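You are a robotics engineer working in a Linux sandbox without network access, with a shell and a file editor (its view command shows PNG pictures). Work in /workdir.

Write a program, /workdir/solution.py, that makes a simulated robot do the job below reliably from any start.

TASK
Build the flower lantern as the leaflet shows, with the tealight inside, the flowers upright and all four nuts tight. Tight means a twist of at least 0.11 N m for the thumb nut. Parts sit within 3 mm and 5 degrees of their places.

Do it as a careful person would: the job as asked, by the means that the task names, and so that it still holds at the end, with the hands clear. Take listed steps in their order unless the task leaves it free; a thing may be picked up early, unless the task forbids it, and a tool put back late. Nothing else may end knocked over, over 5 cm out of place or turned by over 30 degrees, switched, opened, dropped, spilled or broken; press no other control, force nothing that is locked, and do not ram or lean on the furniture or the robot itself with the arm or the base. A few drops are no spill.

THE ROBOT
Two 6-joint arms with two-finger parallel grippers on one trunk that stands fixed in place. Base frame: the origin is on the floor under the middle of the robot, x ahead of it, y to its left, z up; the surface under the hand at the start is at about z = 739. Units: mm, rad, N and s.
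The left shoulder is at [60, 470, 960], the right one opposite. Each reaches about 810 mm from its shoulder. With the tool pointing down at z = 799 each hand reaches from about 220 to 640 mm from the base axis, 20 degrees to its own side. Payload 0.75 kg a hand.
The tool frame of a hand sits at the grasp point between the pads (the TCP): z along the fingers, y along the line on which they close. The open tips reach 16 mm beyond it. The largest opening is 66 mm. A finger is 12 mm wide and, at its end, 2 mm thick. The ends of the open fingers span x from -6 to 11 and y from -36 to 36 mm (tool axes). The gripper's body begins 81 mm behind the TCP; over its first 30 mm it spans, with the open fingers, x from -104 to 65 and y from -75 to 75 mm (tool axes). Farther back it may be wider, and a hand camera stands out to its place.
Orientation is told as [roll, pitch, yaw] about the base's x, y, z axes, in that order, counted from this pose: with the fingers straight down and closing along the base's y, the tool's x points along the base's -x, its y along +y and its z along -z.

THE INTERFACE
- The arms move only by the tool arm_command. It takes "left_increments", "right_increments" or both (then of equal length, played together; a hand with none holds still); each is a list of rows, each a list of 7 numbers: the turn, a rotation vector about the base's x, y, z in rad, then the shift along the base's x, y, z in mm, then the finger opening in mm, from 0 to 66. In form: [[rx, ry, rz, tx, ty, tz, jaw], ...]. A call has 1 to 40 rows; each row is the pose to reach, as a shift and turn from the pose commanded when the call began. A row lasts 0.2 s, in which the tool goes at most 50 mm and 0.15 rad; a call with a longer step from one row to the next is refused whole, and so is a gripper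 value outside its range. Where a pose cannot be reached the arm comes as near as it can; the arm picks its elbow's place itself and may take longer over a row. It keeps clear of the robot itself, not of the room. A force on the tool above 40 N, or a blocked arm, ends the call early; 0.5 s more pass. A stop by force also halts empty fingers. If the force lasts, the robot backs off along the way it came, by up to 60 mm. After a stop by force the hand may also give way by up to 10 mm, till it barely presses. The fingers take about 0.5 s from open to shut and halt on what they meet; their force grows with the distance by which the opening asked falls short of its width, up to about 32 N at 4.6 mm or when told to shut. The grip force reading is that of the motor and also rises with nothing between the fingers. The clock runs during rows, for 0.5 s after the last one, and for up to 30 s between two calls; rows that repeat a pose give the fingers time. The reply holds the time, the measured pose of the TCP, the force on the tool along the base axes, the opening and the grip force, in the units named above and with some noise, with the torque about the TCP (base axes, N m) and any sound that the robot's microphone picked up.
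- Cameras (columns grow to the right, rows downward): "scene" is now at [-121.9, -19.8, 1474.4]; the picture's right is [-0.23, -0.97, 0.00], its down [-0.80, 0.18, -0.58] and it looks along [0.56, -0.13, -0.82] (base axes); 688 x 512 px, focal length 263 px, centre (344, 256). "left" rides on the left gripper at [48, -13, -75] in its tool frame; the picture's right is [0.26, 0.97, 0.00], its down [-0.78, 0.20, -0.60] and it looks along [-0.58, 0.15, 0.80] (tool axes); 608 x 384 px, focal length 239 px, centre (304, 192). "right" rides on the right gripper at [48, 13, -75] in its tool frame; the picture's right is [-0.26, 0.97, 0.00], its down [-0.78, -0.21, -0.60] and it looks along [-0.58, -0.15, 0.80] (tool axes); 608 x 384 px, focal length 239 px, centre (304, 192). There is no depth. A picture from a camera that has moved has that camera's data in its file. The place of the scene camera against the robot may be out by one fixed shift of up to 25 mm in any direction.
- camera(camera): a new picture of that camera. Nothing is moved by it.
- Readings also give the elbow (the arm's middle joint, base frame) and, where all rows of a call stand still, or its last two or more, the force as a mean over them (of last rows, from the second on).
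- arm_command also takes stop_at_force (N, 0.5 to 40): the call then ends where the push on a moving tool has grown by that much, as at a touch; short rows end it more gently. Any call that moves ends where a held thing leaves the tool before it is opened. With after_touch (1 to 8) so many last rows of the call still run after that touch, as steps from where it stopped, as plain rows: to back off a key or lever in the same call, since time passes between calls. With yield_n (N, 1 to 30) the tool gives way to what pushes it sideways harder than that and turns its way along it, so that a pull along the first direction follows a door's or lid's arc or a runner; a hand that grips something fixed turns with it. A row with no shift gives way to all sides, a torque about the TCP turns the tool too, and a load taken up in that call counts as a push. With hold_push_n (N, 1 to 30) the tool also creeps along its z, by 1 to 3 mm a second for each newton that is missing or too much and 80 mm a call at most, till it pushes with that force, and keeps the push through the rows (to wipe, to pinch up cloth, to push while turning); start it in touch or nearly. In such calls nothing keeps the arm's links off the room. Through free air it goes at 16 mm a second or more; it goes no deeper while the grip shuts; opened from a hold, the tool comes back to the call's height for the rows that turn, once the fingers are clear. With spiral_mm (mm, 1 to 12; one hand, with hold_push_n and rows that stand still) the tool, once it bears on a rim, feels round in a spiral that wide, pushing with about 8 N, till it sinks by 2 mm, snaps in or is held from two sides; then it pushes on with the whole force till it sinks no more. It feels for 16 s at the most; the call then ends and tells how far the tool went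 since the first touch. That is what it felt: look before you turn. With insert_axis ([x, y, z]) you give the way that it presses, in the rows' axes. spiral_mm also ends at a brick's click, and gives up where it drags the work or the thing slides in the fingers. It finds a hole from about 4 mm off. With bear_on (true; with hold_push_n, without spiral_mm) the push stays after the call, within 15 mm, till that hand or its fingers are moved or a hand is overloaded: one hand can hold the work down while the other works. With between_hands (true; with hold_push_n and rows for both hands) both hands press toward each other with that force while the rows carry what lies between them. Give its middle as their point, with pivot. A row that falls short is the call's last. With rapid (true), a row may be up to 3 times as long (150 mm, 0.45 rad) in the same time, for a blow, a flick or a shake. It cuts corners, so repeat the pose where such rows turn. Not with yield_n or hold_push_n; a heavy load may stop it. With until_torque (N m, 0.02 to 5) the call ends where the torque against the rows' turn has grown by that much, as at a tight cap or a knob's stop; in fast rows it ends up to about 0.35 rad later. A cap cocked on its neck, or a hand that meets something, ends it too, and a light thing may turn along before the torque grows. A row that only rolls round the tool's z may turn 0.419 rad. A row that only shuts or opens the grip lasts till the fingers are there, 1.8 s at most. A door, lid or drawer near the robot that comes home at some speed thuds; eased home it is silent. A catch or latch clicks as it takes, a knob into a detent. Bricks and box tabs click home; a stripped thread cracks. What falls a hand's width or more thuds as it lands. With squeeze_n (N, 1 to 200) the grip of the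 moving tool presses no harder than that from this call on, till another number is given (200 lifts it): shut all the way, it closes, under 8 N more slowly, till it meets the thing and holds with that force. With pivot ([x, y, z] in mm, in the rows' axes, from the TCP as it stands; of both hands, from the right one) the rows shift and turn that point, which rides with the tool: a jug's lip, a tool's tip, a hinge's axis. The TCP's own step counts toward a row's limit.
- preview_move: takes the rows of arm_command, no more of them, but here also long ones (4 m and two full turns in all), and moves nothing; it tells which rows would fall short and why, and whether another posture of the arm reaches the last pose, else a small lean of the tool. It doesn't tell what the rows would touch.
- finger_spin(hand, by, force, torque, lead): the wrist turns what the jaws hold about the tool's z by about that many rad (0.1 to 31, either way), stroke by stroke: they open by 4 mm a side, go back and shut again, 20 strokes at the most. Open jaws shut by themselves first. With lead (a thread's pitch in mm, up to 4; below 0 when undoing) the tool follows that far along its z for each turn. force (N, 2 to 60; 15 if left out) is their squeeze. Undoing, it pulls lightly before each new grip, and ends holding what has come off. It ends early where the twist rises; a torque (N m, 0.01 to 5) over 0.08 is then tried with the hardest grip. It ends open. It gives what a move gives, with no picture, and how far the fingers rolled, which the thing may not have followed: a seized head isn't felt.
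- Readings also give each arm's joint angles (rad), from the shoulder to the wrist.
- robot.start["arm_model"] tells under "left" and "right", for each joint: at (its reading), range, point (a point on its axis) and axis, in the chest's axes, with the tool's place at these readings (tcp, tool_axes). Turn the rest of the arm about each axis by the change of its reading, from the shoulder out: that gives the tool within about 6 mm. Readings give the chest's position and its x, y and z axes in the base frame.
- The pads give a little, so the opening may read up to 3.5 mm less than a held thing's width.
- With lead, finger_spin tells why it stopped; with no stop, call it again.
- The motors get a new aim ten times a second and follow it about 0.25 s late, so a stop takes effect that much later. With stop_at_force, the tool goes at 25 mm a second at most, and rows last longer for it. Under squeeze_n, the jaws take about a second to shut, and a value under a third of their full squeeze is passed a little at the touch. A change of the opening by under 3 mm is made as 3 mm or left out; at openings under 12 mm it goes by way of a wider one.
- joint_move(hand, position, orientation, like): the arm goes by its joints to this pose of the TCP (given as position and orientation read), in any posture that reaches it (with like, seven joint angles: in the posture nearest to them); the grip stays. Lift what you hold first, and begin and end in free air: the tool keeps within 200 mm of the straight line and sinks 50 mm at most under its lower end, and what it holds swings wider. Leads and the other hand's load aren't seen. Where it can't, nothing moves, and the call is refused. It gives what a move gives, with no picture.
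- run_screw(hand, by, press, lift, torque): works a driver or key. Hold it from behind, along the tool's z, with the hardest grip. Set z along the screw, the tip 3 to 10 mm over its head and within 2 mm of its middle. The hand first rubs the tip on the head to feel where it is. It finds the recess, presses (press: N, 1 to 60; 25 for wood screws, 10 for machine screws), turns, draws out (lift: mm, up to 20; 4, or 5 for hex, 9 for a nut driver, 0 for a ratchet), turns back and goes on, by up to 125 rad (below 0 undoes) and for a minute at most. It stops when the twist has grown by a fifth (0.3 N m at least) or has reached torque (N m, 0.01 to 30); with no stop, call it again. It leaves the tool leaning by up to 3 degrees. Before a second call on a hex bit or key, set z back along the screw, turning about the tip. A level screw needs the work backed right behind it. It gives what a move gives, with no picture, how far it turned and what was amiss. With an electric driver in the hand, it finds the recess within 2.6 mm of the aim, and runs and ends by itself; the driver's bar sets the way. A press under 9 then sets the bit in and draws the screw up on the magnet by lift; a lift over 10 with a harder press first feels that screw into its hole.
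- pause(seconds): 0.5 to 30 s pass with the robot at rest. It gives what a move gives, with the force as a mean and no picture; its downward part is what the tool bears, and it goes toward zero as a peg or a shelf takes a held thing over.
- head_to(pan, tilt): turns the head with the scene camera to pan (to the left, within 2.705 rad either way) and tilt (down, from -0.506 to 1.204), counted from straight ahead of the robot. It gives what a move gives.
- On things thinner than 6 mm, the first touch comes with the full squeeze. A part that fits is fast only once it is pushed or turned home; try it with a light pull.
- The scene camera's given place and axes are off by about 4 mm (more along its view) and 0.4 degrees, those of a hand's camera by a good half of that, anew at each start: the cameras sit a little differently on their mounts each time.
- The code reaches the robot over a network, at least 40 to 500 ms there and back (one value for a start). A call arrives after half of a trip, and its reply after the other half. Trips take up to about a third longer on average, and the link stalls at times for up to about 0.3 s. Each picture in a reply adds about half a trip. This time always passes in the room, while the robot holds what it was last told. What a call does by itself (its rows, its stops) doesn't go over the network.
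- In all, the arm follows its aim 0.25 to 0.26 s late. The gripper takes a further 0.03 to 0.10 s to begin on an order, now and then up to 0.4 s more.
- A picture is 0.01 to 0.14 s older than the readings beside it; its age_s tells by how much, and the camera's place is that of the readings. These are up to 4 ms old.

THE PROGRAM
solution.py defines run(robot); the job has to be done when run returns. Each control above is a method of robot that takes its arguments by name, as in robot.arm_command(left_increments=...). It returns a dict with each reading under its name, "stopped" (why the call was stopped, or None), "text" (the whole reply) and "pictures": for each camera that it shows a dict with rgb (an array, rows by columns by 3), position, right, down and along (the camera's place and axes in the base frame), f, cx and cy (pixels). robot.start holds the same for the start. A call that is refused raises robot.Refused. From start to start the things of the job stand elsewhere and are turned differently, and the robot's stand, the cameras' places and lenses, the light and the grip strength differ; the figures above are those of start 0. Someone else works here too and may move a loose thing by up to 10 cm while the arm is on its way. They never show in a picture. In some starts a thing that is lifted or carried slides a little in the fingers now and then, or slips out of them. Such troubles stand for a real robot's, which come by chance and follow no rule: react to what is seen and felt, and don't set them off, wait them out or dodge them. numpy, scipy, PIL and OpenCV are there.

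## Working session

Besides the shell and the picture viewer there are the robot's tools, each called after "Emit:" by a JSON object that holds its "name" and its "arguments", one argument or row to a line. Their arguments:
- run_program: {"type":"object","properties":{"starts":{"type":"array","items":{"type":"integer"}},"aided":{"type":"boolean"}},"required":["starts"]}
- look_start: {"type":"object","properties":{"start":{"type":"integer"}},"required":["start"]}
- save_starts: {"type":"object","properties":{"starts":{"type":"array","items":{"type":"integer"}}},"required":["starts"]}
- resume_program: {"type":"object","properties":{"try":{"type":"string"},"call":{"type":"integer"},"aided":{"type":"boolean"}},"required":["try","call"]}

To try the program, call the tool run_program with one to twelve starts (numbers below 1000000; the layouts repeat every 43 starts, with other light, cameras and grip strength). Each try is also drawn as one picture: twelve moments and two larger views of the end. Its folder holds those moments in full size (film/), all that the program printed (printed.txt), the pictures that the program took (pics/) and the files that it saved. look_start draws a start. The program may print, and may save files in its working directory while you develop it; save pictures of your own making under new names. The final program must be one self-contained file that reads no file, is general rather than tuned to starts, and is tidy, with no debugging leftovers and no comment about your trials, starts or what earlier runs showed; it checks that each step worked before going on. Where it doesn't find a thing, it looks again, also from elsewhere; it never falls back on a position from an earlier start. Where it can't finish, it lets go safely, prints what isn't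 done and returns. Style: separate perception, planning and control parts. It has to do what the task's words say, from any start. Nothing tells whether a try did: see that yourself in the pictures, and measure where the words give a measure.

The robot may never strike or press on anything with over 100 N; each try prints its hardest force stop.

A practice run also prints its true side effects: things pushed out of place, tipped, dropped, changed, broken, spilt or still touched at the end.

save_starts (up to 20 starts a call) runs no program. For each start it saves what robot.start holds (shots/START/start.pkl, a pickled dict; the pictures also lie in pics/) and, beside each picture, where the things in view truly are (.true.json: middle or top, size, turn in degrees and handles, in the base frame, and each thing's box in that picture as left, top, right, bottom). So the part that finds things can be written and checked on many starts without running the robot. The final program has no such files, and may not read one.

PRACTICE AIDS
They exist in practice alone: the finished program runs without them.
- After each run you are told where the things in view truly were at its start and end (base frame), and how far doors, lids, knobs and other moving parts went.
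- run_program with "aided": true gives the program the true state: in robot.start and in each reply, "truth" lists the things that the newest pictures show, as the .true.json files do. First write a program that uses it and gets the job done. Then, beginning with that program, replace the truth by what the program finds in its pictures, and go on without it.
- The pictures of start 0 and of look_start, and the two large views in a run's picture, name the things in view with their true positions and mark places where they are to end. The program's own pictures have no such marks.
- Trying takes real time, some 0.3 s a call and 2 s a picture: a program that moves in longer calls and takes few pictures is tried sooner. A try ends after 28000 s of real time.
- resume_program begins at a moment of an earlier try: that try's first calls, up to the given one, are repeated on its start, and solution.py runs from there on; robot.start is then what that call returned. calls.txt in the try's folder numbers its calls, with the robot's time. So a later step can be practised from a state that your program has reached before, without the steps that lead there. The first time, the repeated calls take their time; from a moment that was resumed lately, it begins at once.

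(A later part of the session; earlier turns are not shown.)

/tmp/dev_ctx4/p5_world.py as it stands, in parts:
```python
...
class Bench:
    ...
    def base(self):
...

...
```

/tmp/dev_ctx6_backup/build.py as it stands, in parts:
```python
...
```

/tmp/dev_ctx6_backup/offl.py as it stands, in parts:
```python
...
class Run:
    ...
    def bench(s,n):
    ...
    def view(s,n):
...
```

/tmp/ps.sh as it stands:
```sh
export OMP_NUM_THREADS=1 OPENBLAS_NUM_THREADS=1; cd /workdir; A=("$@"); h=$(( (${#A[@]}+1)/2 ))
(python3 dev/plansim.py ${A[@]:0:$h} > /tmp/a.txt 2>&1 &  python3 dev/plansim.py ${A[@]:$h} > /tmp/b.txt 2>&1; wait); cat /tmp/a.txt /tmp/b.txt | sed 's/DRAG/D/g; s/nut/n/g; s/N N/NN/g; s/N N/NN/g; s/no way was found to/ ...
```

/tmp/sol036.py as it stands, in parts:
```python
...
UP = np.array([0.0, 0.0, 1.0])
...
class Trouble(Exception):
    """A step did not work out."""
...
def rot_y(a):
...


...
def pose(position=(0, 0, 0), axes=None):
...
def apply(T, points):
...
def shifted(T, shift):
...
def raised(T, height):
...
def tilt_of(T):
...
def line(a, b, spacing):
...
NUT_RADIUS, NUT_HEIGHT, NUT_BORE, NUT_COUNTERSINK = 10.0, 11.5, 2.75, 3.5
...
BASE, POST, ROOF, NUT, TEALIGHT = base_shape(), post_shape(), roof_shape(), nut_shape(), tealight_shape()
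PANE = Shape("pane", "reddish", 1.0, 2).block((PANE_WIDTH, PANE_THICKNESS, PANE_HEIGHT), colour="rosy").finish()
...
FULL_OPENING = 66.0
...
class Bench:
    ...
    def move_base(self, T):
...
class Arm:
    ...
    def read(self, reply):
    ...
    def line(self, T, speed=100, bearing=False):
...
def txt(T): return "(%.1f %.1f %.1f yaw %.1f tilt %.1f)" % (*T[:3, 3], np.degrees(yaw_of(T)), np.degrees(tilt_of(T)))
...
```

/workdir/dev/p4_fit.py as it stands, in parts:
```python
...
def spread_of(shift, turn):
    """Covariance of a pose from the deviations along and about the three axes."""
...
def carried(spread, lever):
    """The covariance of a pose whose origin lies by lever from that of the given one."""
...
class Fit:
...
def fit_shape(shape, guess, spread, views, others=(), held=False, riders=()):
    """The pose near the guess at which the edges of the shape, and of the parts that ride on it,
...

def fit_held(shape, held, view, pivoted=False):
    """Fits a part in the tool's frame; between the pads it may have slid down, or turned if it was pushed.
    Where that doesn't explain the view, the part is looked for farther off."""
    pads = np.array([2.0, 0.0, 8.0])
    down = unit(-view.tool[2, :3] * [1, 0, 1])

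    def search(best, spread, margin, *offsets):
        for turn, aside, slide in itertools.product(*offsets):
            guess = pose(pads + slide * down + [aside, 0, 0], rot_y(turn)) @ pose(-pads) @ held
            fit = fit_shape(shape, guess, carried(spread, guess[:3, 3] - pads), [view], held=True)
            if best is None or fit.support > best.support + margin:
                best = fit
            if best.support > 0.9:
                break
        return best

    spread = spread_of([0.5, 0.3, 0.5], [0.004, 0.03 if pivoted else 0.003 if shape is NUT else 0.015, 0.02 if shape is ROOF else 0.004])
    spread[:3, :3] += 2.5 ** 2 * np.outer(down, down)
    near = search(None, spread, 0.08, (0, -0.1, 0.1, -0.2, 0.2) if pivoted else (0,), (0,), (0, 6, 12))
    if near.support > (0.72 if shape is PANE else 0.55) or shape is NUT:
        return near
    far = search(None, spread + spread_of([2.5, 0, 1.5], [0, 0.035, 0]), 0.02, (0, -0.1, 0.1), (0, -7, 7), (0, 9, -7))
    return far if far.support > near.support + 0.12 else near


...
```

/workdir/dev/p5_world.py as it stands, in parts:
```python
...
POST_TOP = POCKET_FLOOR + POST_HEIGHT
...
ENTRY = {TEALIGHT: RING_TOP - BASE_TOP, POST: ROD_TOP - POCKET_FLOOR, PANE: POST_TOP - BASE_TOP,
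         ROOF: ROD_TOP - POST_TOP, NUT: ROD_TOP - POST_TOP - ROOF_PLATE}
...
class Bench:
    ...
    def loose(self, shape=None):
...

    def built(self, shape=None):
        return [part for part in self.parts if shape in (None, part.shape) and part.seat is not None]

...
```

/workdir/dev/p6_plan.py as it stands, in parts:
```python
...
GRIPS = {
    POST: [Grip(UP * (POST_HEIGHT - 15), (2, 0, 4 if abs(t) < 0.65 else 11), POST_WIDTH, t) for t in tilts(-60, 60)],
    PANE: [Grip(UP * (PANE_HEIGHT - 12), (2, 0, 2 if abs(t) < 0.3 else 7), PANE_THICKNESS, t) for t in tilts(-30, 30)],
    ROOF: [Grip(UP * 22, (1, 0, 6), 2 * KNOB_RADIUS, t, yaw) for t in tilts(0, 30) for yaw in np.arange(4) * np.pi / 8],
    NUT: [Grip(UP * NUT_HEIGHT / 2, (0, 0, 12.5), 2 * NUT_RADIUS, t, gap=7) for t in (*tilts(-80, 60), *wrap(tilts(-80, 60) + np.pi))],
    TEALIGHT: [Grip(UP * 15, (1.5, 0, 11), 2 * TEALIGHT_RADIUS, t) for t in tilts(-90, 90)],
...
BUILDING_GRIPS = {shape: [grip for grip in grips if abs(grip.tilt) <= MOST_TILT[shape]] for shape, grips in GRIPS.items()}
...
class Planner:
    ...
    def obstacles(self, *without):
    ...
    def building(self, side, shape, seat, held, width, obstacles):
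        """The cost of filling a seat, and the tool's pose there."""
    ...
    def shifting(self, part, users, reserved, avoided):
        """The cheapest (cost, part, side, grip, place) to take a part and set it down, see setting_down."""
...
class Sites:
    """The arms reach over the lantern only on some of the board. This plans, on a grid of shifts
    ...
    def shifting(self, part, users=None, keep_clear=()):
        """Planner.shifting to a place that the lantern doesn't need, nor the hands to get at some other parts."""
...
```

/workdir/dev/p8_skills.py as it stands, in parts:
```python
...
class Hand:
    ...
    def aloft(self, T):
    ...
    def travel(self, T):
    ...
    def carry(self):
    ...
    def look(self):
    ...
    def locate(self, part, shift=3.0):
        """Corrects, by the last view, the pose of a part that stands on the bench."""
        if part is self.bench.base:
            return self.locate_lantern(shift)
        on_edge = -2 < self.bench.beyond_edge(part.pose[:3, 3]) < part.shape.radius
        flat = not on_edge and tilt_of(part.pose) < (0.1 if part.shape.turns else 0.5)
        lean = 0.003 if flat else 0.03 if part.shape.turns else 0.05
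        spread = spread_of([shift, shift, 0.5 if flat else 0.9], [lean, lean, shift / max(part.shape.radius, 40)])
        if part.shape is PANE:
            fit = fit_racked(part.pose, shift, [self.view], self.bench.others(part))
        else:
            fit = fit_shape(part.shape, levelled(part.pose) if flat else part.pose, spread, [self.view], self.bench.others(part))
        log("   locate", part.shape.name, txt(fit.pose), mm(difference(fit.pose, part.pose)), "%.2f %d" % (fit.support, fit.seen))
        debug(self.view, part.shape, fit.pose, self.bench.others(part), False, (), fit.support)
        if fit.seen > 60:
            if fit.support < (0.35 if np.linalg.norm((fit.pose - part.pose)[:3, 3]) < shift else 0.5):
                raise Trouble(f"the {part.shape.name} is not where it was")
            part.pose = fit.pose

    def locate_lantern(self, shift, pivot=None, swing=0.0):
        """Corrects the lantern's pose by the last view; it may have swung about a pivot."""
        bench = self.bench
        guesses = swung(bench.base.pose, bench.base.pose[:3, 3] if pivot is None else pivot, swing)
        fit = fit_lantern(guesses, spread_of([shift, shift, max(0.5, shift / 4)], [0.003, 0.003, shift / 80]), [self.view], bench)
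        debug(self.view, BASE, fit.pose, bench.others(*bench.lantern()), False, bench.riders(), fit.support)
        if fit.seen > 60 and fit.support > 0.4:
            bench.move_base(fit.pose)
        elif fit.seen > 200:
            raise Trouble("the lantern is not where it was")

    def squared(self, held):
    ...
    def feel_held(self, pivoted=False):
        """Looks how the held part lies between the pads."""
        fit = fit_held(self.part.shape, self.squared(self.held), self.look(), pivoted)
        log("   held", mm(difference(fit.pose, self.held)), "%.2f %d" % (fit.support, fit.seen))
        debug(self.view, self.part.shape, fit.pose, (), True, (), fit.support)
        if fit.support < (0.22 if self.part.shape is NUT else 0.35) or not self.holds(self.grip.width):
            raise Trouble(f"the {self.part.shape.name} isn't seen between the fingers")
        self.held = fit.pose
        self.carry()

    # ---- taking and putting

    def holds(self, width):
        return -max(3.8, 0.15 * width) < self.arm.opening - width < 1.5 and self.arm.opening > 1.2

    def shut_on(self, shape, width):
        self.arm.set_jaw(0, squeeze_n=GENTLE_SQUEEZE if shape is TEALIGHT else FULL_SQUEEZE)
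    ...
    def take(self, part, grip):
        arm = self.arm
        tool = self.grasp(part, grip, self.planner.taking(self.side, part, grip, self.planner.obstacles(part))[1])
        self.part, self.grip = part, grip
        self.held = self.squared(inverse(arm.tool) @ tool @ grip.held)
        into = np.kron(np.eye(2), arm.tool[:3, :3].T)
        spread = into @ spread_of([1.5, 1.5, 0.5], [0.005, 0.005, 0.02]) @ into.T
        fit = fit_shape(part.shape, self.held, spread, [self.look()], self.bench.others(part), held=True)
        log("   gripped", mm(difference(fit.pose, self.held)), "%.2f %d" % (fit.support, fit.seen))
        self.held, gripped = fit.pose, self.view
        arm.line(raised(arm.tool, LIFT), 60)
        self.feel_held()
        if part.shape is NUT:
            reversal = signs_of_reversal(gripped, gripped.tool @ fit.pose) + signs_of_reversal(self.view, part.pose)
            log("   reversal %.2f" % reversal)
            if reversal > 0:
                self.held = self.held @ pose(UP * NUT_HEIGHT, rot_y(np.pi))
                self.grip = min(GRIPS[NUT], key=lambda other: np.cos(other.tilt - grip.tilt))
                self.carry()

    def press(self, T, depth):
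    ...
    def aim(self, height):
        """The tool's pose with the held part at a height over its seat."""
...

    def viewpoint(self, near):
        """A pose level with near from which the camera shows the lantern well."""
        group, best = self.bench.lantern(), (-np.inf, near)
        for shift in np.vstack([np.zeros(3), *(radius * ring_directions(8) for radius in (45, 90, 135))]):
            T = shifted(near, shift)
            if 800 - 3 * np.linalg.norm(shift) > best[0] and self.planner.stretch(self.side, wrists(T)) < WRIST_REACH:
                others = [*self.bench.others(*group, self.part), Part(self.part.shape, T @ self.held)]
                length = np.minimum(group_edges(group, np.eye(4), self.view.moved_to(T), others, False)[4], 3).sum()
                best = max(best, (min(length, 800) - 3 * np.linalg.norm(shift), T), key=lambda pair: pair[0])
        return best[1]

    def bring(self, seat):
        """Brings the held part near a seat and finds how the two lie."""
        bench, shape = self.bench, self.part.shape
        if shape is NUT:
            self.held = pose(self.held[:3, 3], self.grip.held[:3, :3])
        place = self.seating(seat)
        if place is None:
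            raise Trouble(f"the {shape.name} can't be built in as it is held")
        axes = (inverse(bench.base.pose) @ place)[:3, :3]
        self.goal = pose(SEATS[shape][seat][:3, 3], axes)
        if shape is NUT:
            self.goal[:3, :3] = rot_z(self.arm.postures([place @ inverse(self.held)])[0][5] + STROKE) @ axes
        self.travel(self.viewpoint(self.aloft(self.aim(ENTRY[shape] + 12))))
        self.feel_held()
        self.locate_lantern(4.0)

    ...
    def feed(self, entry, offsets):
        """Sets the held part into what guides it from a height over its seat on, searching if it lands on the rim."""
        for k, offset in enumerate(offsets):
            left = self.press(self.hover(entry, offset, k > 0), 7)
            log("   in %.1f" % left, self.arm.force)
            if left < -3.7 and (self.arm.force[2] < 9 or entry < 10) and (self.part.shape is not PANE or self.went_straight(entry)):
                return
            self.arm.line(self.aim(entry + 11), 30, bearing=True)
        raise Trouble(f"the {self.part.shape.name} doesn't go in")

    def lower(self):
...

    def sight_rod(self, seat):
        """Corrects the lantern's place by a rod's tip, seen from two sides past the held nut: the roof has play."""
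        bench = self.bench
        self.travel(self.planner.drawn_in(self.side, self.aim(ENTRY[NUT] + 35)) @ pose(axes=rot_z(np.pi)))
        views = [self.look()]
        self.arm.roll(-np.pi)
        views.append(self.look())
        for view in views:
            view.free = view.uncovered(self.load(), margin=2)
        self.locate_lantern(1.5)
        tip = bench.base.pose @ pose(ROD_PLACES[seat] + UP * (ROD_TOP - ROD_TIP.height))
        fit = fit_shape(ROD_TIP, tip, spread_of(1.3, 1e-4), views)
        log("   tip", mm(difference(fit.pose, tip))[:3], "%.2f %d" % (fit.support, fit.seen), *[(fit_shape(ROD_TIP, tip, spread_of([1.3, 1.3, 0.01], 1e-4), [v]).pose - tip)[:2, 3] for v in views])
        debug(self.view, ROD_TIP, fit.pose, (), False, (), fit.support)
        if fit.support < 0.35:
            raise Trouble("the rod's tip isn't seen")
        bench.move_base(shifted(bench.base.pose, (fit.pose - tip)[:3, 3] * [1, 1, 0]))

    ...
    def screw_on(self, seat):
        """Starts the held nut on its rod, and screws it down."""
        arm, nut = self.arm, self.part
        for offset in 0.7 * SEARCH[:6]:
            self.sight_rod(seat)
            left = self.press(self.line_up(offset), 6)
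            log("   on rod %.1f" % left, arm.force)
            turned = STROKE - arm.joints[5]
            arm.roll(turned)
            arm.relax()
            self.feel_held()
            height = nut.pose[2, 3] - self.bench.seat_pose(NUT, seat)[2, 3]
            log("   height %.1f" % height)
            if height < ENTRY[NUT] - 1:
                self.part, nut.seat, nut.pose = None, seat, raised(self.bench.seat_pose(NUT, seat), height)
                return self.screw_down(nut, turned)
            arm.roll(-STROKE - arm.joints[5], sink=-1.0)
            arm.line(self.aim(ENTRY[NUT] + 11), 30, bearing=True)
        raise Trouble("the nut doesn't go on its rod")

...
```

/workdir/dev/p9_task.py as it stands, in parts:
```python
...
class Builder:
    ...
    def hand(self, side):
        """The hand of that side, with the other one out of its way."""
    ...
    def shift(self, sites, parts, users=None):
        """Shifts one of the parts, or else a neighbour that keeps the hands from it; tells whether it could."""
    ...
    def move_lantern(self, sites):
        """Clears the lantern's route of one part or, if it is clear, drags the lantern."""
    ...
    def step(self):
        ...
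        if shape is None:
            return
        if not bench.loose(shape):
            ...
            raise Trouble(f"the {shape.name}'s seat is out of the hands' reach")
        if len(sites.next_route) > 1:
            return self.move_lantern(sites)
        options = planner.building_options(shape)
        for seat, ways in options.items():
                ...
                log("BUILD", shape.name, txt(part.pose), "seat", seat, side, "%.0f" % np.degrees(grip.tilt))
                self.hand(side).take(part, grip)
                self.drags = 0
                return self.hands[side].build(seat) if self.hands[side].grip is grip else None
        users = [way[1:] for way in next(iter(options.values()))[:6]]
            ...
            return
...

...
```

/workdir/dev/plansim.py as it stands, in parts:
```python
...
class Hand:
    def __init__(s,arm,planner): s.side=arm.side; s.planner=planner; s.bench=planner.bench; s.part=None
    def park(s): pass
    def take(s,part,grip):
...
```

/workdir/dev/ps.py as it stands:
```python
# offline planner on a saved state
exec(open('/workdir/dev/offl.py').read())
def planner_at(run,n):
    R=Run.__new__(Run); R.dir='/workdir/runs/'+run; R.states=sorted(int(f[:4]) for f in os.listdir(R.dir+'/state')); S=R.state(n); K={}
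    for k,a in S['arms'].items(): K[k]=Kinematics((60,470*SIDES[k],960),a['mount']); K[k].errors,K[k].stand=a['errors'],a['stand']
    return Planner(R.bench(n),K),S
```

```bash
cd /workdir; export OMP_NUM_THREADS=1 OPENBLAS_NUM_THREADS=1; cat > /tmp/rz2.py <<'E'
exec(open('/workdir/dev/offl.py').read())
np.set_printoptions(precision=1,suppress=True,linewidth=150)
def log(*a): pass
num=lambda s:np.array([float(x) for x in re.findall(r'-?\d+\.?\d*',s)])
ims=[]
for run in sys.argv[1:]:
    L=open('/workdir/runs/%s/log.txt'%run).read().split('\n')
    i=next(k for k,l in enumerate(L) if 'BUILD roof' in l)
    j0=next(k for k in range(i,len(L)) if '   lantern' in L[k])
    s=next(k for k in range(i,len(L)) if '   seat' in L[k])
    j=next(k for k in range(s,len(L)) if '   lantern' in L[k])
    h=next(k for k in range(s,0,-1) if '   held' in L[k]); herr=num(L[h+1].split('mine-true')[1])
    print(run[4:],'after',num(L[j+1].split('mine-true')[1])-herr,L[j].split(']')[-1])
    R=Run(run); call=int(L[j0].split()[0]); v=R.view(max(c for c in R.cams if c<=call)); ims.append(v.rgb[...,::-1])
cv2.imwrite('/tmp/m.png',np.vstack([np.hstack(ims[:2]),np.hstack(ims[2:4])]))
E
python3 /tmp/rz2.py 038_start96 036_start39 035_start13 035_start30 038_start115 038_start37 038_start60 035_start19 035_start5 036_start38 038_start129 038_start141 038_start188 038_start57 038_start94 2>&1 | tail -20
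```

```text
start96 after [-0.7 -0.4 -0.1]  0.70 974
start39 after [-0.8  1.3  0.4]  0.88 735
start13 after [ 0.3  2.1 -0.1]  0.81 929
start30 after [ 1.9 -0.6 -0.2]  0.72 977
start115 after [ 1.4 -1.4 -0.2]  0.82 800
start37 after [ 1.1 -0.2  0.8]  0.84 916
start60 after [ 2.  -1.3  0.4]  0.61 908
start19 after [1.  1.2 0.8]  0.85 865
start5 after [0.  1.6 0.9]  0.74 775
start38 after [ 1.7 -0.3  0.3]  0.71 970
start129 after [-1.  -0.3  0.8]  0.75 685
start141 after [ 2.  -0.7  1. ]  0.80 905
start188 after [ 1.2 -0.4  1. ]  0.83 971
start57 after [ 1.  -0.1 -0.7]  0.67 661
start94 after [1.1 0.3 0.1]  0.72 878
```

View /tmp/m.png

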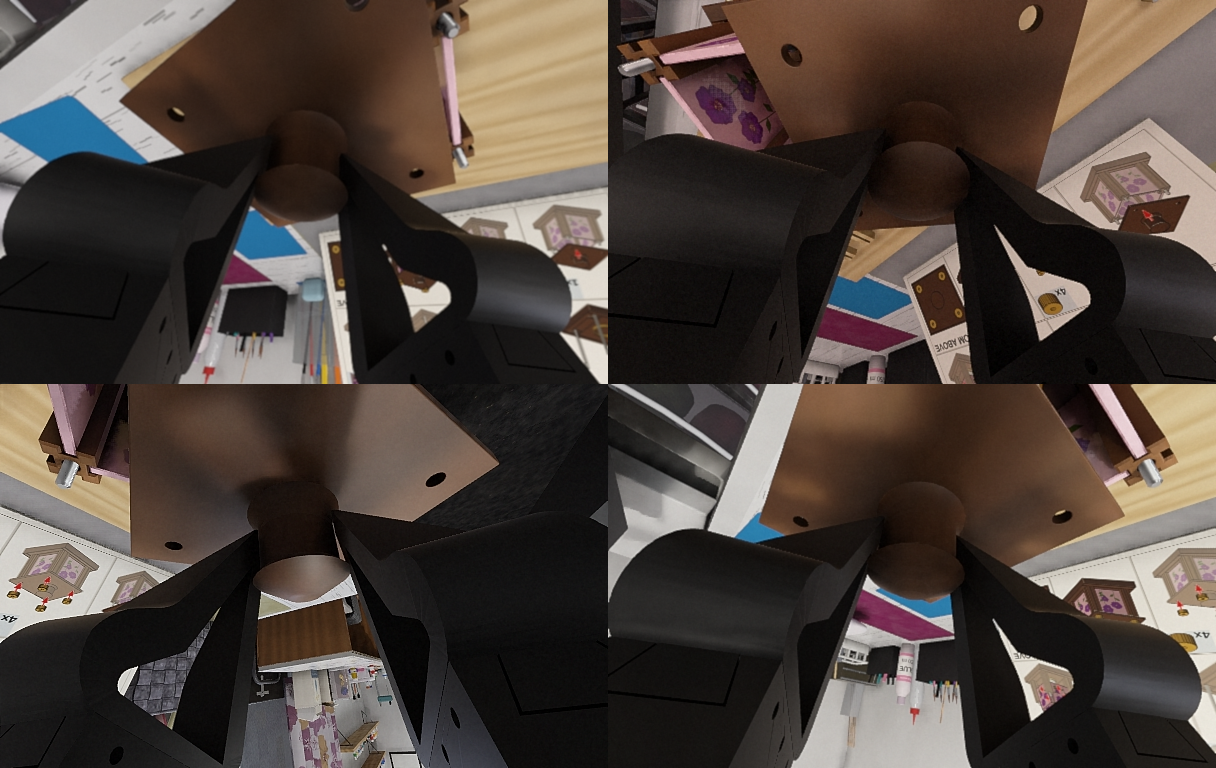

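```bash
cd /workdir; export OMP_NUM_THREADS=1 OPENBLAS_NUM_THREADS=1; cat > /tmp/e3.py <<'E'
from dev.sub import sub
sub('p8_skills.py','''        """Corrects the lantern's pose by the last view; it may have swung about a pivot."""
''','''        """Corrects the lantern's pose by the last view; it may have swung about a pivot.
        The little that shows past the held roof only serves as a check."""
''')
sub('p8_skills.py','''        if fit.seen > 60 and fit.support > 0.4:
            bench.move_base(fit.pose)
        elif fit.seen > 200:
            raise Trouble("the lantern is not where it was")
''','''        if fit.seen > 200 and fit.support <= 0.4:
            raise Trouble("the lantern is not where it was")
        hidden = self.part is not None and self.part.shape is ROOF
        if fit.support > 0.4 and fit.seen > 60 and not (hidden and (fit.seen < 400 or np.linalg.norm((fit.pose - bench.base.pose)[:2, 3]) < 5)):
            bench.move_base(fit.pose)
''')
sub('p8_skills.py','''    def viewpoint(self, near):
''','''    def inspect(self, shape, seat, grip):
        """Finds the lantern with the empty hand, from where it is going to build in a part."""
        self.arm.jaw = FULL_OPENING
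        self.travel(self.aloft(self.planner.building(self.side, shape, seat, grip.held, grip.width, self.planner.obstacles())[1]))
        self.look()
        self.locate_lantern(7.0)

    def viewpoint(self, near):
''')
sub('p8_skills.py','''                return
            self.arm.line(self.aim(entry + 11), 30, bearing=True)
''','''                return
            if self.part.shape is ROOF and left > 1:  # the rods are higher than they seemed
                self.bench.move_base(raised(self.bench.base.pose, min(left, 4)))
            self.arm.line(self.aim(entry + 11), 30, bearing=True)
''')
sub('p9_task.py','''                self.hand(side).take(part, grip)
                self.drags = 0
''','''                if shape is ROOF:
                    self.hand(side).inspect(shape, seat, grip)
                self.hand(side).take(part, grip)
                self.drags = 0
''')
E
PYTHONPATH=$PYTHONPATH:/workdir python3 /tmp/e3.py
for r in 036_start39 035_start13 035_start30 038_start115 038_start37 038_start60 038_start129 038_start57 038_start96; do echo -n "$r: "; awk '/BUILD roof/{f=1} /BUILD nut|SHIFT nut|DRAG/{if(f)exit} f&&/   in /{printf "%s ",$4}' runs/$r/log.txt; echo; done
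```

```text
036_start39: -1.2 -1.8 -0.4 -0.1 -0.4 -2.1 -0.3 -0.3 -0.4 0.0 -0.2 -6.0 
035_start13: 1.7 1.5 1.9 1.7 -6.9 
035_start30: 3.7 3.0 3.0 3.1 -7.5 
038_start115: 2.0 2.0 1.8 -5.8 
038_start37: 1.0 0.7 0.9 -0.4 -5.1 
038_start60: 3.0 1.2 2.1 2.8 -5.2 
038_start129: -6.0 
038_start57: -5.9 
038_start96: 4.8 4.0 4.5 4.7 4.7 4.7 4.8 4.5 5.0 4.8 4.9 4.8 5.0 4.9 5.2 5.1 5.2 5.3 2.2 2.2 2.1 -4.4 
```

```bash
cd /workdir; export OMP_NUM_THREADS=1 OPENBLAS_NUM_THREADS=1; python3 - <<'E'
from dev.sub import sub
sub('p8_skills.py',"raised(self.bench.base.pose, min(left, 4)))","raised(self.bench.base.pose, min(left - 1, 4)))")
E
awk '$1>=1000' runs/038_start96/log.txt | grep -v "lantern (\|step q6\|more q6" | cut -c1-125 | awk '/BUILD nut/{n++} n>=1' | tail -52
```

```text
1144 1580    held [-0.  -0.   0.  -0.8  1.  -0. ] 0.73 179
1144 1580         true [409.0, 185.0, 889.0] -159.0 0 mine-true [-0.9 -4.1 -1.4]
1149 1584    above [ 0.5  0.3  2.7  5.6 -5.8  4.3] [-0.3  0.9  0.7] [-0.35  0.01 18.76]
1150 1586    on rod -3.2 [-1.  -0.2 10.6]
1153 1590    held [ 0.1 -0.1 -3.4 -0.1 -0.4  0.1] 0.50 162
1153 1590         true [405.0, 183.0, 875.0] -125.0 2 mine-true [ 0.5 -3.8 -0.1]
1153 1590    height 6.0
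1157 1595    nut gap 6.05 [4.3 4.9 0.1] 0.25 [-3.24 -7.84 14.54]
1157 1595         true [403.0, 182.0, 872.0] -113.0 35 mine-true [9.5 4.1 2.9]
1157 1595 TROUBLE <run_path>.Trouble: the nut isn't seen on its rod ['work', 'step', 'step', 'build', 'screw_on', 'screw_down
1216 1679    nut 0.00 (401.4 178.4 868.6 yaw -0.1 tilt 18.8) 0.68 1140
1216 1679    nut 0.00 (443.6 -32.9 757.8 yaw 0.1 tilt 6.2) 0.05 607
1216 1679    nut 0.00 (532.1 27.7 755.9 yaw 0.0 tilt 0.0) 0.00 0
1216 1679    nut 0.00 (401.4 178.4 868.6 yaw -0.1 tilt 18.8) 0.68 1140
1216 1679    nut 0.00 (443.6 -32.9 757.8 yaw 0.1 tilt 6.2) 0.05 607
1216 1679    nut 0.00 (532.1 27.7 755.9 yaw 0.0 tilt 0.0) 0.00 0
1216 1679 sites 3.0 [(440, 138)]
1216 1679 BUILD nut (403.0 179.5 863.1 yaw -0.1 tilt 18.8) seat 1 left 0
1218 1692    locate nut (401.4 178.8 863.2 yaw -0.1 tilt 0.0) [  -1.6   -0.6    0.1 -187.7  269.2   -0.1] 0.61 288
1218 1692         true [403.0, 182.0, 872.0] -113.0 35 mine-true [-1.6 -3.2 -3. ]
1226 1700    at grip [ 0.3 -0.8  1.7  7.1  1.1 -2.3]
1227 1701    width 17.1
1228 1701    gripped [-1.1  0.4 -0.5  0.3  1.1 -0.1] 0.27 155
1230 1703    held [ 0.3 -0.1 -0.5 -0.6 -0.2 -0.2] 0.35 164
1230 1703         true [401.0, 184.0, 896.0] -109.0 40 mine-true [-1.8 -4.8 -3.1]
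1230 1703    reversal -0.97
1232 1711    held [-0.  -0.1 -0.3  0.3  0.5 -0.1] 0.34 162
1232 1711         true [410.0, 188.0, 923.0] 141.0 40 mine-true [-1.5 -2.6 -2.2]
1232 1711         true [442.0, 141.0, 810.0] 82.0 0 mine-true [-0.2 -4.9  2.1]
1236 1720         true [442.0, 141.0, 810.0] 82.0 0 mine-true [ 0.2 -5.   1.9]
1236 1720    tip [ 0.8 -1.3 -0.2] 0.45 64 [-0.26  1.46] [ 0.81 -1.34]
1238 1722    held [ 0.1  0.1 -0.   0.1  0.2 -0.1] 0.36 159
1238 1722         true [411.0, 182.0, 889.0] 142.0 40 mine-true [-2.4 -2.3 -1.6]
1239 1724    above [-0.3 -0.1  0.5 -2.1  2.4 -0.3] [ 1.3 -0.8  1.4] [-1.29  0.21 15.43]
1240 1725    on rod -0.6 [-1.3  1.1 11.3]
1243 1729    held [ 0.3  0.1 -0.1 -0.1 -0.2 -0.2] 0.33 159
1243 1729         true [406.0, 182.0, 874.0] -168.0 33 mine-true [-2.  -3.1 -3. ]
1243 1729    height 1.8
1245 1732    lifted 1.9 882.9395156784499
1248 1736    nut gap -1.38 [-3.8 -3.6 -3.2] 0.35 [ 2.34  1.94 24.48]
1248 1736         true [408.0, 180.0, 872.0] -173.0 29 mine-true [-2.3 -3.1 -4.3]
1248 1736 TROUBLE <run_path>.Trouble: the nut isn't seen on its rod ['work', 'step', 'step', 'build', 'screw_on', 'screw_down
1307 1819    nut 0.00 (406.6 176.6 869.5 yaw 0.2 tilt 22.6) 0.67 1308
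1307 1819    nut 0.00 (536.1 167.7 755.9 yaw 0.0 tilt 0.0) 0.00 0
1307 1819    nut 0.00 (352.1 15.7 755.9 yaw 0.0 tilt 0.0) 0.00 0
1307 1819    nut 0.00 (335.7 2.6 749.7 yaw -0.1 tilt 5.9) 0.08 609
1307 1819    nut 0.00 (430.8 64.4 755.1 yaw 0.0 tilt 1.2) 0.05 333
1307 1819    nut 0.00 (406.6 176.6 869.5 yaw 0.2 tilt 22.6) 0.67 1308
1307 1819    nut 0.00 (335.7 2.6 749.7 yaw -0.1 tilt 5.9) 0.08 609
1307 1819    nut 0.00 (430.8 64.4 755.1 yaw 0.0 tilt 1.2) 0.05 333
1307 1819    nut 0.00 (536.1 167.7 755.9 yaw 0.0 tilt 0.0) 0.00 0
1307 1819    nut 0.00 (352.1 15.7 755.9 yaw 0.0 tilt 0.0) 0.00 0
```

```bash
cd /workdir; export OMP_NUM_THREADS=1 OPENBLAS_NUM_THREADS=1; cat > /tmp/ns2.py <<'E'
import glob,re,numpy as np
num=lambda s:np.array([float(x) for x in re.findall(r'-?\d+\.?\d*',s)])
rows=[]
for f in sorted(glob.glob('/workdir/runs/03[68]_*/log.txt')):
    L=open(f).read().split('\n')
    for i,l in enumerate(L):
        if '   height' in l:
            h=float(l.split()[-1]); dz=num(L[i-2].split('held')[1])[2]; sup=num(L[i-2].split(']')[1])[0]; t=num(L[i-1].split('true')[1])[:5]; e=num(L[i-1].split('mine-true')[1])
            k=next(k for k in range(i-3,0,-1) if '   held' in L[k]); t0=num(L[k+1].split('true')[1])[:3]; e0=num(L[k+1].split('mine-true')[1])
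            left=float(L[i-3].split()[4])
            nx=next((L[k] for k in range(i+1,i+9) if 'nut gap' in L[k] or ' tip ' in L[k]),'')
            gap=nx.split('gap')[1].split()[0] if 'gap' in nx else '-'
            rows.append((h,dz,left,t[2],np.hypot(*((t[:2]+e[:2])-(t0[:2]+e0[:2]))),gap,f.split('/')[-2][4:]))
rows.sort()
a=np.array([r[:5] for r in rows]); print(len(a)); print(np.percentile(a,[5,25,50,75,95],axis=0).round(1))
for r in rows:
    if r[0]>5.3 or r[1]<-1.5 or r[4]>3 or r[3]>873: print('h %.1f dz %.1f left %.1f truez %.0f lateral %.1f gap %s %s'%r)
E
python3 /tmp/ns2.py
```

```text
87
[[ 2.900e+00 -3.600e+00 -4.100e+00  8.720e+02  6.000e-01]
 [ 3.900e+00 -1.400e+00 -3.200e+00  8.720e+02  1.000e+00]
 [ 4.600e+00 -3.000e-01 -2.800e+00  8.720e+02  1.400e+00]
 [ 5.200e+00  1.000e-01 -2.200e+00  8.720e+02  2.600e+00]
 [ 7.100e+00  7.000e-01 -1.100e+00  8.737e+02  4.400e+00]]
h 1.8 dz -0.1 left -0.6 truez 874 lateral 4.7 gap -1.38 start96
h 3.4 dz -1.2 left -2.6 truez 872 lateral 3.9 gap 5.21 start153
h 3.7 dz -1.9 left -1.0 truez 872 lateral 2.0 gap 4.93 start115
h 4.1 dz -1.6 left -4.5 truez 872 lateral 1.1 gap 5.51 start39
h 4.1 dz 0.0 left -2.8 truez 872 lateral 3.1 gap 4.61 start37
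h 4.2 dz -4.1 left -1.9 truez 872 lateral 2.7 gap 4.96 start31
h 4.3 dz -0.3 left -2.8 truez 872 lateral 4.1 gap 5.01 start33
h 4.6 dz -1.7 left -3.4 truez 872 lateral 1.1 gap 5.16 start60
h 4.7 dz -2.6 left -5.3 truez 872 lateral 1.9 gap 4.95 start40
h 4.8 dz -1.8 left -4.4 truez 872 lateral 0.7 gap 5.56 start188
h 4.9 dz -4.0 left -2.2 truez 873 lateral 4.0 gap 5.50 start32
h 4.9 dz 0.0 left -2.2 truez 872 lateral 4.3 gap 7.60 start38
h 5.0 dz -1.4 left -3.3 truez 872 lateral 3.2 gap 4.54 start32
h 5.2 dz -2.7 left -3.6 truez 873 lateral 3.1 gap 5.93 start38
h 5.2 dz -1.2 left -2.8 truez 872 lateral 6.3 gap 6.03 start141
h 5.5 dz -2.2 left -3.2 truez 872 lateral 1.2 gap 5.30 start94
h 5.5 dz -1.9 left -2.8 truez 872 lateral 3.0 gap 5.97 start60
h 5.5 dz -1.4 left -1.8 truez 872 lateral 1.4 gap 5.30 start40
h 5.6 dz -1.5 left -1.9 truez 872 lateral 0.9 gap 5.49 start60
h 5.7 dz -0.3 left -1.5 truez 872 lateral 0.9 gap 7.26 start38
h 5.7 dz 0.4 left -2.0 truez 873 lateral 2.7 gap 5.43 start41
h 5.7 dz 0.6 left -1.0 truez 872 lateral 0.3 gap 7.93 start38
h 5.8 dz 0.2 left -2.0 truez 873 lateral 2.8 gap 5.04 start129
h 6.0 dz -3.4 left -3.2 truez 875 lateral 3.1 gap 6.05 start96
h 6.0 dz -2.2 left -3.1 truez 872 lateral 0.7 gap 6.51 start94
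h 6.1 dz -3.7 left -2.8 truez 872 lateral 4.1 gap 5.64 start60
h 6.3 dz -1.3 left -2.0 truez 872 lateral 0.6 gap 4.62 start96
h 6.6 dz -2.6 left -2.0 truez 872 lateral 0.7 gap 6.51 start152
h 6.9 dz -4.3 left -2.4 truez 872 lateral 5.2 gap 6.26 start115
h 7.2 dz -2.6 left -1.2 truez 874 lateral 4.4 gap - start115
h 7.3 dz -2.6 left -2.5 truez 872 lateral 1.0 gap - start115
h 7.7 dz -4.2 left -4.1 truez 872 lateral 2.9 gap - start129
h 7.7 dz -1.2 left -0.5 truez 875 lateral 4.3 gap - start41
h 8.9 dz -1.2 left 0.2 truez 874 lateral 5.2 gap - start38
```

```bash
cd /workdir; export OMP_NUM_THREADS=1 OPENBLAS_NUM_THREADS=1; cat > /tmp/e4.py <<'E'
from dev.sub import sub
sub('p4_fit.py','''    if near.support > (0.72 if shape is PANE else 0.55) or shape is NUT:
        return near
    far = search(''','''    if near.support > (0.72 if shape is PANE else 0.55):
        return near
    if shape is NUT:
        tipped = fit_tipped_nut(near.pose, view)
        return tipped if tipped.support > max(near.support + 0.15, 0.55) else near
    far = search(''')
sub('p4_fit.py','''def fit_held(''','''def fit_tipped_nut(held, view):
    """Fits a nut that is held at some other angle than was thought."""
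    middle = apply(held, NUT.middle)
    guesses = [pose(middle, rot_y(turn)) @ pose(-middle) @ held for turn in (0.35, -0.35, 0.7, -0.7)]
    spread = spread_of([1.5, 0.3, 1.5], [0.004, 0.1, 0.004])
    return max((fit_shape(NUT, T, carried(spread, T[:3, 3] - middle), [view], held=True) for T in guesses), key=lambda fit: fit.support)


def fit_held(''')
E
PYTHONPATH=$PYTHONPATH:/workdir python3 /tmp/e4.py; cat > /tmp/nt.py <<'E'
exec(open('/workdir/dev/offl.py').read())
np.set_printoptions(precision=1,suppress=True,linewidth=150)
num=lambda s:np.array([float(x) for x in re.findall(r'-?\d+\.?\d*',s)])
n=0
for f in sorted(glob.glob('/workdir/runs/03[68]_*/log.txt')):
    L=open(f).read().split('\n'); R=None; on=False
    for i,l in enumerate(L):
        if 'BUILD' in l or 'SHIFT' in l: on='BUILD nut' in l
        if on and '   held' in l and num(l.split(']')[1])[0]<0.55 and 'true' in L[i+1]:
            R=R or Run(f.split('/')[-2]); call=int(l.split()[0]); v=R.view(max(c for c in R.cams if c<=call))
            g=BUILDING_GRIPS[NUT][0].held
            near=max((fit_shape(NUT,shifted(g,(0,0,dz)),spread_of([1,.3,2.5],0.003),[v],held=True) for dz in (0,-3)),key=lambda f:f.support)
            t=fit_tipped_nut(near.pose,v); ang=np.degrees(np.arccos(-t.pose[2,2]))
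            tt=num(L[i+1].split(']')[1])[1]; n+=1
            if t.support>near.support+0.08 or tt>10: print(f.split('/')[-2][4:],call,'true tilt',tt,'near %.2f tipped %.2f ang %.0f'%(near.support,t.support,ang))
print(n)
E
timeout 550 python3 /tmp/nt.py
```

```text
start96 1230 true tilt 40.0 near 0.35 tipped 0.57 ang 45
start96 1232 true tilt 40.0 near 0.34 tipped 0.54 ang 45
start96 1238 true tilt 40.0 near 0.36 tipped 0.57 ang 44
start96 1243 true tilt 33.0 near 0.37 tipped 0.59 ang 36
11
```

```bash
cd /workdir; export OMP_NUM_THREADS=1 OPENBLAS_NUM_THREADS=1; cat > /tmp/e5.py <<'E'
from dev.sub import sub
sub('p4_fit.py',"max(near.support + 0.15, 0.55)","max(near.support + 0.15, 0.5)")
sub('p8_skills.py','''            raise Trouble(f"the {self.part.shape.name} isn't seen between the fingers")
        self.held = fit.pose
        self.carry()
''','''            raise Trouble(f"the {self.part.shape.name} isn't seen between the fingers")
        self.hold_at(fit.pose)

    def hold_at(self, held):
        """Notes the held part's pose in the tool's frame, and which grip that is if a nut has turned."""
        self.held = held
        if self.part.shape is NUT and held[:3, 2] @ self.grip.held[:3, 2] < 0.98:
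            self.grip = max(GRIPS[NUT], key=lambda grip: held[:3, 2] @ grip.held[:3, 2])
        self.carry()
''')
sub('p8_skills.py','''                self.held = self.held @ pose(UP * NUT_HEIGHT, rot_y(np.pi))
                self.grip = min(GRIPS[NUT], key=lambda other: np.cos(other.tilt - grip.tilt))
                self.carry()
''','''                self.hold_at(self.held @ pose(UP * NUT_HEIGHT, rot_y(np.pi)))
''')
sub('p8_skills.py','''        if shape is NUT:
            self.held = pose(self.held[:3, 3], self.grip.held[:3, :3])
        place =''','''        if shape is NUT:
            self.square_nut()
        place =''')
sub('p8_skills.py','''            self.held = pose(self.held[:3, 3], self.grip.held[:3, :3])
            over =''','''            self.square_nut()
            over =''')
sub('p8_skills.py','''    def sight_rod(self, seat):
''','''    def square_nut(self):
        """Takes the held nut to lie exactly along the tool, unless it was seen to have tipped."""
        if self.grip not in BUILDING_GRIPS[NUT]:
            raise Trouble("the nut has tipped between the fingers")
        self.held = pose(self.held[:3, 3], self.grip.held[:3, :3])

    def sight_rod(self, seat):
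''')
sub('p8_skills.py','''            self.sight_rod(seat)
            left =''','''            self.square_nut()
            self.sight_rod(seat)
            left =''')
sub('p8_skills.py',"if height < ENTRY[NUT] - 1:","if height < ENTRY[NUT] - 1 and self.grip in BUILDING_GRIPS[NUT]:")
sub('p8_skills.py',"            arm.line(self.aim(ENTRY[NUT] + 11), 30, bearing=True)\n","            arm.line(raised(arm.tool, 14), 30, bearing=True)\n")
sub('p8_skills.py',"flat = not on_edge and tilt_of(part.pose) < (0.1 if part.shape.turns else 0.5)","flat = not on_edge and tilt_of(part.pose) < (0.1 if part.shape.turns or part in self.bench.fallen() else 0.5)")
sub('p5_world.py','''    def built(self, shape=None):
''','''    def fallen(self):
        """The nuts that lie loose on the roof."""
        return [nut for nut in self.loose(NUT) if nut.pose[2, 3] > self.level + POST_TOP]

    def built(self, shape=None):
''')
sub('p9_task.py','''        if len(sites.next_route) > 1:
            return self.move_lantern(sites)
''','''        if bench.fallen() and self.shift(sites, bench.fallen()):
            return
        if len(sites.next_route) > 1:
            return self.move_lantern(sites)
''')
E
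PYTHONPATH=$PYTHONPATH:/workdir python3 /tmp/e5.py
cat > /tmp/d.py <<'E'
exec(open('/workdir/dev/ps.py').read())
P,S=planner_at('038_start96',1216)
print([txt(n.pose) for n in P.bench.fallen()],P.bench.level)
s=Sites(P); r=s.shifting(P.bench.fallen()[0]); print(r[0],r[2],r[3].tilt,txt(r[4]))
E
python3 /tmp/d.py; for r in 038_start129 038_start60; do grep -B7 "lantern is not where" runs/$r/log.txt | cut -c1-150; done
```

```text
['(402.97 179.47 863.12 yaw -0.13 tilt 18.81)'] 750.1817655112276
sites 3.0 [(440, 138)]
3.2249640884109287 left -0.17453292519943295 (578.67 379.11 750.18 yaw -0.31 tilt 0.00)
 668  892    above [ 0.5 -0.1  1.   5.8  7.9  0.4] [0.  0.4 2.1] [-0.41  0.3  18.31]
 669  894    on rod -4.1 [2.1 2.9 9.6]
 672  898    held [-1.5 -0.  -4.2 -1.3  1.  -0.1] 0.50 153
 672  898         true [307.0, -60.0, 872.0] -110.0 1 mine-true [-1.4  3.3  1.4]
 672  898    height 7.7
 678  912    lantern (308.4 -1.9 749.2 yaw -46.8 tilt 0.1) [  1.5  -0.7  -0.4  -5.1   1.9 -23.6] 0.17 1106
 678  912         true [298.0, -18.0, 809.0] -142.0 0 mine-true [10.3 16.1 -0.3]
 678  912 TROUBLE <run_path>.Trouble: the lantern is not where it was ['work', 'step', 'step', 'build', 'screw_on', 'sight_rod', 'locate_lantern']
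  79  128    lantern (432.4 -4.0 748.5 yaw 2.9 tilt 0.1) [ -0.2  -3.3  -0.2   0.5   1.1 -43.4] 0.37 639
  79  128    lantern (438.1 2.8 749.0 yaw 11.8 tilt 0.1) [  5.5   3.5   0.3  -0.1   1.4 112.7] 0.21 642
  79  128    lantern (423.4 -11.3 748.0 yaw -8.8 tilt 0.0) [  -9.1  -10.7   -0.7   -0.2   -0.8 -248. ] 0.22 679
  79  128    lantern (440.5 9.2 748.7 yaw 18.4 tilt 0.1) [  7.9   9.9  -0.    0.4  -0.8 227.2] 0.21 665
  79  128    lantern (418.8 -13.7 748.9 yaw -13.9 tilt 0.0) [ -13.8  -13.1    0.2   -0.4    0.5 -335.5] 0.22 710
  79  128    lantern (443.2 12.6 748.6 yaw 23.0 tilt 0.1) [ 10.6  13.3  -0.2  -0.9  -0.2 307.7] 0.21 677
  79  128         true [432.0, -3.0, 810.0] -87.0 0 mine-true [ 0.4 -1.  -2. ]
  79  128 TROUBLE <run_path>.Trouble: the lantern is not where it was ['work', 'step', 'step', 'move_lantern', 'drag', 'locate_lantern']
```

```bash
cd /workdir; export OMP_NUM_THREADS=1 OPENBLAS_NUM_THREADS=1; grep -B16 -A2 "pane doesn't go home" runs/038_start60/log.txt | cut -c1-140; grep -A200 "pane doesn't go home" runs/038_start60/log.txt | grep "   in \|seat \|BUILD\|straight" | head -8 | cut -c1-120; python3 dev/build.py dev "stop=SPY.t>1750" && for n in 3 23; do timeout 280 python3 dev/smoke.py $n 2>&1 | tail -3; done
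```

```text
 448  598         true [383.0, -56.0, 931.0] 13.0 0 mine-true [-0.4  2.2  0.2]
 448  598    lantern (391.4 -91.1 750.2 yaw 12.7 tilt 0.3) [ 0.1 -0.3 -0.3 -2.1  0.8 -0.2] 0.86 2455
 448  598         true [392.0, -93.0, 809.0] -77.0 0 mine-true [-0.4  2.1  0.7]
 451  600    held [ 0.  -0.1  0.1  1.2  0.5  0.5] 0.94 332
 451  600         true [382.0, -54.0, 903.0] 13.0 0 mine-true [0.2 1.8 0.8]
 451  600    lantern (391.6 -91.0 749.8 yaw 12.8 tilt 0.2) [ 0.2  0.1 -0.4  2.4 -0.   1.4] 0.85 2403
 451  600         true [392.0, -93.0, 809.0] -77.0 0 mine-true [-0.3  2.1  0.3]
 455  604    above [-0.5 -1.2 -2.1  0.8 -5.3 -4.2] [-1.7 -1.7 -0.8] [-0.64  3.3  -2.01  0.65 -0.2   0.61]
 456  606    in -8.1 [6.4 7.9 1.1]
 457  606    held [ 0.1  0.  -0.  -0.3  1.3  0.7] 0.96 332
 457  606         true [384.0, -54.0, 890.0] 13.0 0 mine-true [-0.9  1.4 -0.1]
 457  606    straight 0.002 -8.1
 460  611    down [-0.  -0.4  0.4  0.7 -1.6  7.6] [0.4 0.5 2.1]
 461  613    seat 5.9 [-2.  -1.8 19. ]
 463  617    seat 5.8 [-4.1 -2.1 19.2]
 465  621    seat 5.8 [-2.7 -1.4 21.7]
 466  622 TROUBLE <run_path>.Trouble: the pane doesn't go home ['work', 'step', 'step', 'build', 'lower']
 525  702    lantern (392.2 -89.4 750.7 yaw 12.3 tilt 0.2) [ 0.6  1.6  1.  -2.  -1.5 -7.4] 0.73 11167
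 525  702    roof 0.00 (410.8 266.5 771.8 yaw 81.0 tilt 0.3) 0.72 4834
 534  720    in -8.7 [-4.  -5.6 -1. ]
 535  720    straight 0.004 -8.6
 539  727    seat -0.1 [ 0.3  3.7 15.5]
 543  730    at seat pane 0 [-0.3 -0.3 -0.  -1.1 -1.8 -5.8] 0.96 345
 543  730 BUILD pane (543.3 -136.4 750.3 yaw -0.1 tilt 4.1) seat 2 right 10
 564  752    in -7.8 [1.1 0.4 2.4]
 565  752    straight 0.004 -7.7
 569  760    seat 0.2 [ 0.1  1.2 12.6]
2654 lines
3 [] calls 472 sim 886 30s
23 [] calls 566 sim 1088 85s
```

```bash
cd /workdir; sed -i 's/^    def park(s): pass$/    def park(s): pass\n    def inspect(s,*a): pass/' dev/plansim.py; timeout 575 bash /tmp/ps.sh $(seq 0 21) > /tmp/ps1.txt; cat /tmp/a.txt /tmp/b.txt | wc -l
```

```text
24
```

```bash
cd /workdir; sed 's/([0-9,-]*)//g' /tmp/ps1.txt | cut -c1-170; timeout 575 bash /tmp/ps.sh $(seq 22 42) > /tmp/ps2.txt; sed 's/([0-9,-]*)//g' /tmp/ps2.txt | cut -c1-170
```

```text
0 r:tea T PPPP FFFF R NNN r:n N   29s
1 l:pos l:tea T PPPP r:n r:D FFFF R NN l:n N l:n N   45s
2 l:D r:tea T PPPP r:D FFFF R NNN r:n N   46s
3 l:tea T PPPP FFFF R NNN r:n N   29s
4 l:roo r:D T l:D PPPP r:n r:D FFFF l:roo R NNN r:n N   44s
5 r:roo r:n l:D T PPPP r:roo r:D FFFF R NNNN   46s
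6 l:roo l:D T PPPP r:n l:D r:n r:n r:n r:D FFFF R NNN r:n N   57s
7 T PPPP l:roo l:D FFFF R NNN l:n N   26s
8 r:n l:D l:tea T PPPP r:n r:n r:D FFFF l:roo R NNN l:n N   44s
9 r:n r:n l:D l:tea T PPPP r:n r:D FFFF R NNNN   40s
10 l:D T PPPP r:n r:n r:n r:D FFFF l:roo R NNN l:n N   37s
11 r:n r:n r:D l:tea T P l:pos P l:pos P l:pos P FFFF R NNNN   55s
/workdir/dev/plansim.py:18: RuntimeWarning: invalid value encountered in arccos
  s.part,s.grip,s.held=part,grip,grip.held; s.tilt=np.degrees(np.arccos(-t[2,2]))
12 r:tea T PPPP r:n r:n r:D FFFF R NN r:n N r:n N   44s
13 l:roo r:n r:D T r:roo l:D PPPP r:n r:D r:D FFFF R NNNN   47s
14 T PPPP r:D FFFF R NNN l:n N   31s
15 l:roo r:D T PPPP FFFF R NNN r:n N   27s
16 T PPPP FFFF R NN l:n N l:n r:n N   73s
17 l:D T PPPP r:n r:D FFFF R NNN r:n N   34s
18 r:n r:D T PPPP r:D FFFF R NNNN   37s
19 r:D T PPPP FFFF R NNN r:n N   29s
20 r:n r:D T PPPP FFFF R NNN l:n N   38s
21 r:n r:n r:D T PPPP FFFF R NNNN   29s
22 l:roo l:tea T r:D PPPP r:D FFFF R NNNN   40s
23 l:D r:tea T PPPP FFFF R N r:n N r:n N r:n N   52s
24 l:n r:D l:tea T PPPP r:D FFFF R NN r:n N r:n r:n N   43s
25 l:D T PPPP r:n r:n r:n r:D FFFF l:roo R NNN r:n N   46s
26 l:D T r:n PPPP r:D FFFF R NNNN   35s
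27 r:n l:D T PPPP r:n r:D FFFF R NNN r:n N   38s
28 r:n r:D l:D r:D l:D l:D !!!! no place for the lantern lets the hands build in the tealight
      (625.58 -105 751.94 yaw 0 tilt 29) takes 0 alone 6 rough [('r', -90), ('r', 90)] UNDONE 18s
29 l:roo r:n l:D T PPPP l:n r:D F F F l:roo l:D l:D r:n r:n l:D r:D F l:roo R NN l:n N r:n N   43s
30 T l:D P P P r:n r:D P FFFF R NNN r:n N   28s
31 T r:n r:D P l:pos P l:pos P l:pos P FFFF R NNN r:n N   29s
32 l:roo l:D T PPPP r:D FFFF R NNN r:n N   27s
33 r:D T PPPP FFFF R NNN l:n N   34s
34 r:roo l:n l:D l:pos l:tea T PPPP r:roo r:n r:D FFFF R NNN l:n N   55s
35 l:roo r:n l:D l:tea T PPPP FFFF R NNN r:n N   68s
36 r:roo l:D T PPPP r:roo r:n r:D FFFF R NN r:n N r:n N   60s
37 T PPPP r:n r:n r:n r:n r:D FFFF l:roo R NNNN   50s
38 r:n r:D l:tea T PPPP FFFF R NNNN   23s
39 r:tea T r:D PPPP FFFF R NNNN   22s
40 l:n r:D T PPPP r:D FFFF R NN r:n N r:n N   27s
41 r:n r:D l:tea T PPPP FFFF R NN r:n N r:n N   37s
42 l:roo r:D T PPPP r:D FFFF R NN l:n N l:n N   26s
```

```bash
cd /workdir; export OMP_NUM_THREADS=1 OPENBLAS_NUM_THREADS=1; grep "^29" /tmp/ps2.txt; python3 dev/plansim.py 22 23 24 25 26 27 28 29 -v > /tmp/v.txt 2>&1; awk '/^28 /{f=1;next} f' /tmp/v.txt | sed -n 14,36p | cut -c1-170
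```

```text
29 l:roo(0,0) r:n(10,-10) l:D(405,97,39) T PPPP l:n(20,-20) r:D(406,-1,0) F F F l:roo(0,0) l:D(422,136,4) l:D(463,178,0) r:n(0,0) r:n(0,0) l:D(400,-39,-8) r:D(400,-159,13) F l:roo(0,0) R NN l:n(0,0) N r:n(20,-20) N   43s
    sites 101.2 [(405, 100), (405, 0), (405, 0), (405, 140)]
    BUILD post (500.00 355.00 750.40 yaw -90.00 tilt 0.00) seat 1 left 0
    sites 101.2 [(405, 100), (405, 0), (405, 0), (405, 140)]
    BUILD post (500.00 283.00 750.40 yaw -90.00 tilt 0.00) seat 2 left 0
    sites 101.2 [(405, 0), (405, 0), (405, 140)]
    SHIFT nut (375.00 -81.00 750.25 yaw -100.00 tilt 0.00) -> (580.00 380.00 750.40 yaw 0.00 tilt 0.00) left -20 6.4
    sites 95.2 [(405, 0), (405, 0), (405, 140)]
    DRAG (405.29 99.98 750.40 yaw -52.81 tilt 0.00) [   0. -100.    0.] 6 of 6 right [ 40. -40.  85.] 20
    sites 91.9 [(407, -1), (407, -1), (407, 139)]
    BUILD pane (545.00 -208.00 750.40 yaw 0.00 tilt 0.00) seat 1 right 20
    sites 91.9 [(406, -3), (406, -3), (406, 137)]
    BUILD pane (545.00 -152.00 750.40 yaw 0.00 tilt 0.00) seat 2 right 10
    sites 91.8 [(406, -2), (406, -2), (406, 138)]
    BUILD pane (545.00 -96.00 750.40 yaw 0.00 tilt 0.00) seat 3 right 20
    sites 91.6 [(403, -2), (403, -2), (423, 138)]
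    sites 97.6 [(423, 118), (423, 118), (423, 118)]
    SHIFT roof (369.09 244.14 750.40 yaw -90.00 tilt 0.00) -> (370.00 365.00 750.40 yaw 0.00 tilt 0.00) left 0 0.3
    sites 91.5 [(423, 138), (423, 138), (423, 138)]
    DRAG (403.37 -2.37 750.40 yaw -52.16 tilt 0.00) [ 20. 140.   0.] 8 of 8 left [-40.  40. 114.] 10
    sites 79.1 [(423, 137), (423, 137), (423, 137)]
    sites 91.2 [(463, 177), (463, 177), (463, 177)]
    DRAG (422.84 136.88 750.40 yaw -50.81 tilt 0.00) [40. 40.  0.] 3 of 3 left [-40.  40.  85.] 0
    sites 31.9 [(404, -141), (404, -141), (404, -141)]
```

```bash
cd /workdir; python3 dev/build.py dev "stop=SPY.t>1900"; mkdir -p keep039; cp dev/p*.py keep039/; df -h /workdir | tail -1
```

```text
2654 lines
/dev/vda        252G  9.0G   73G  12% /
```

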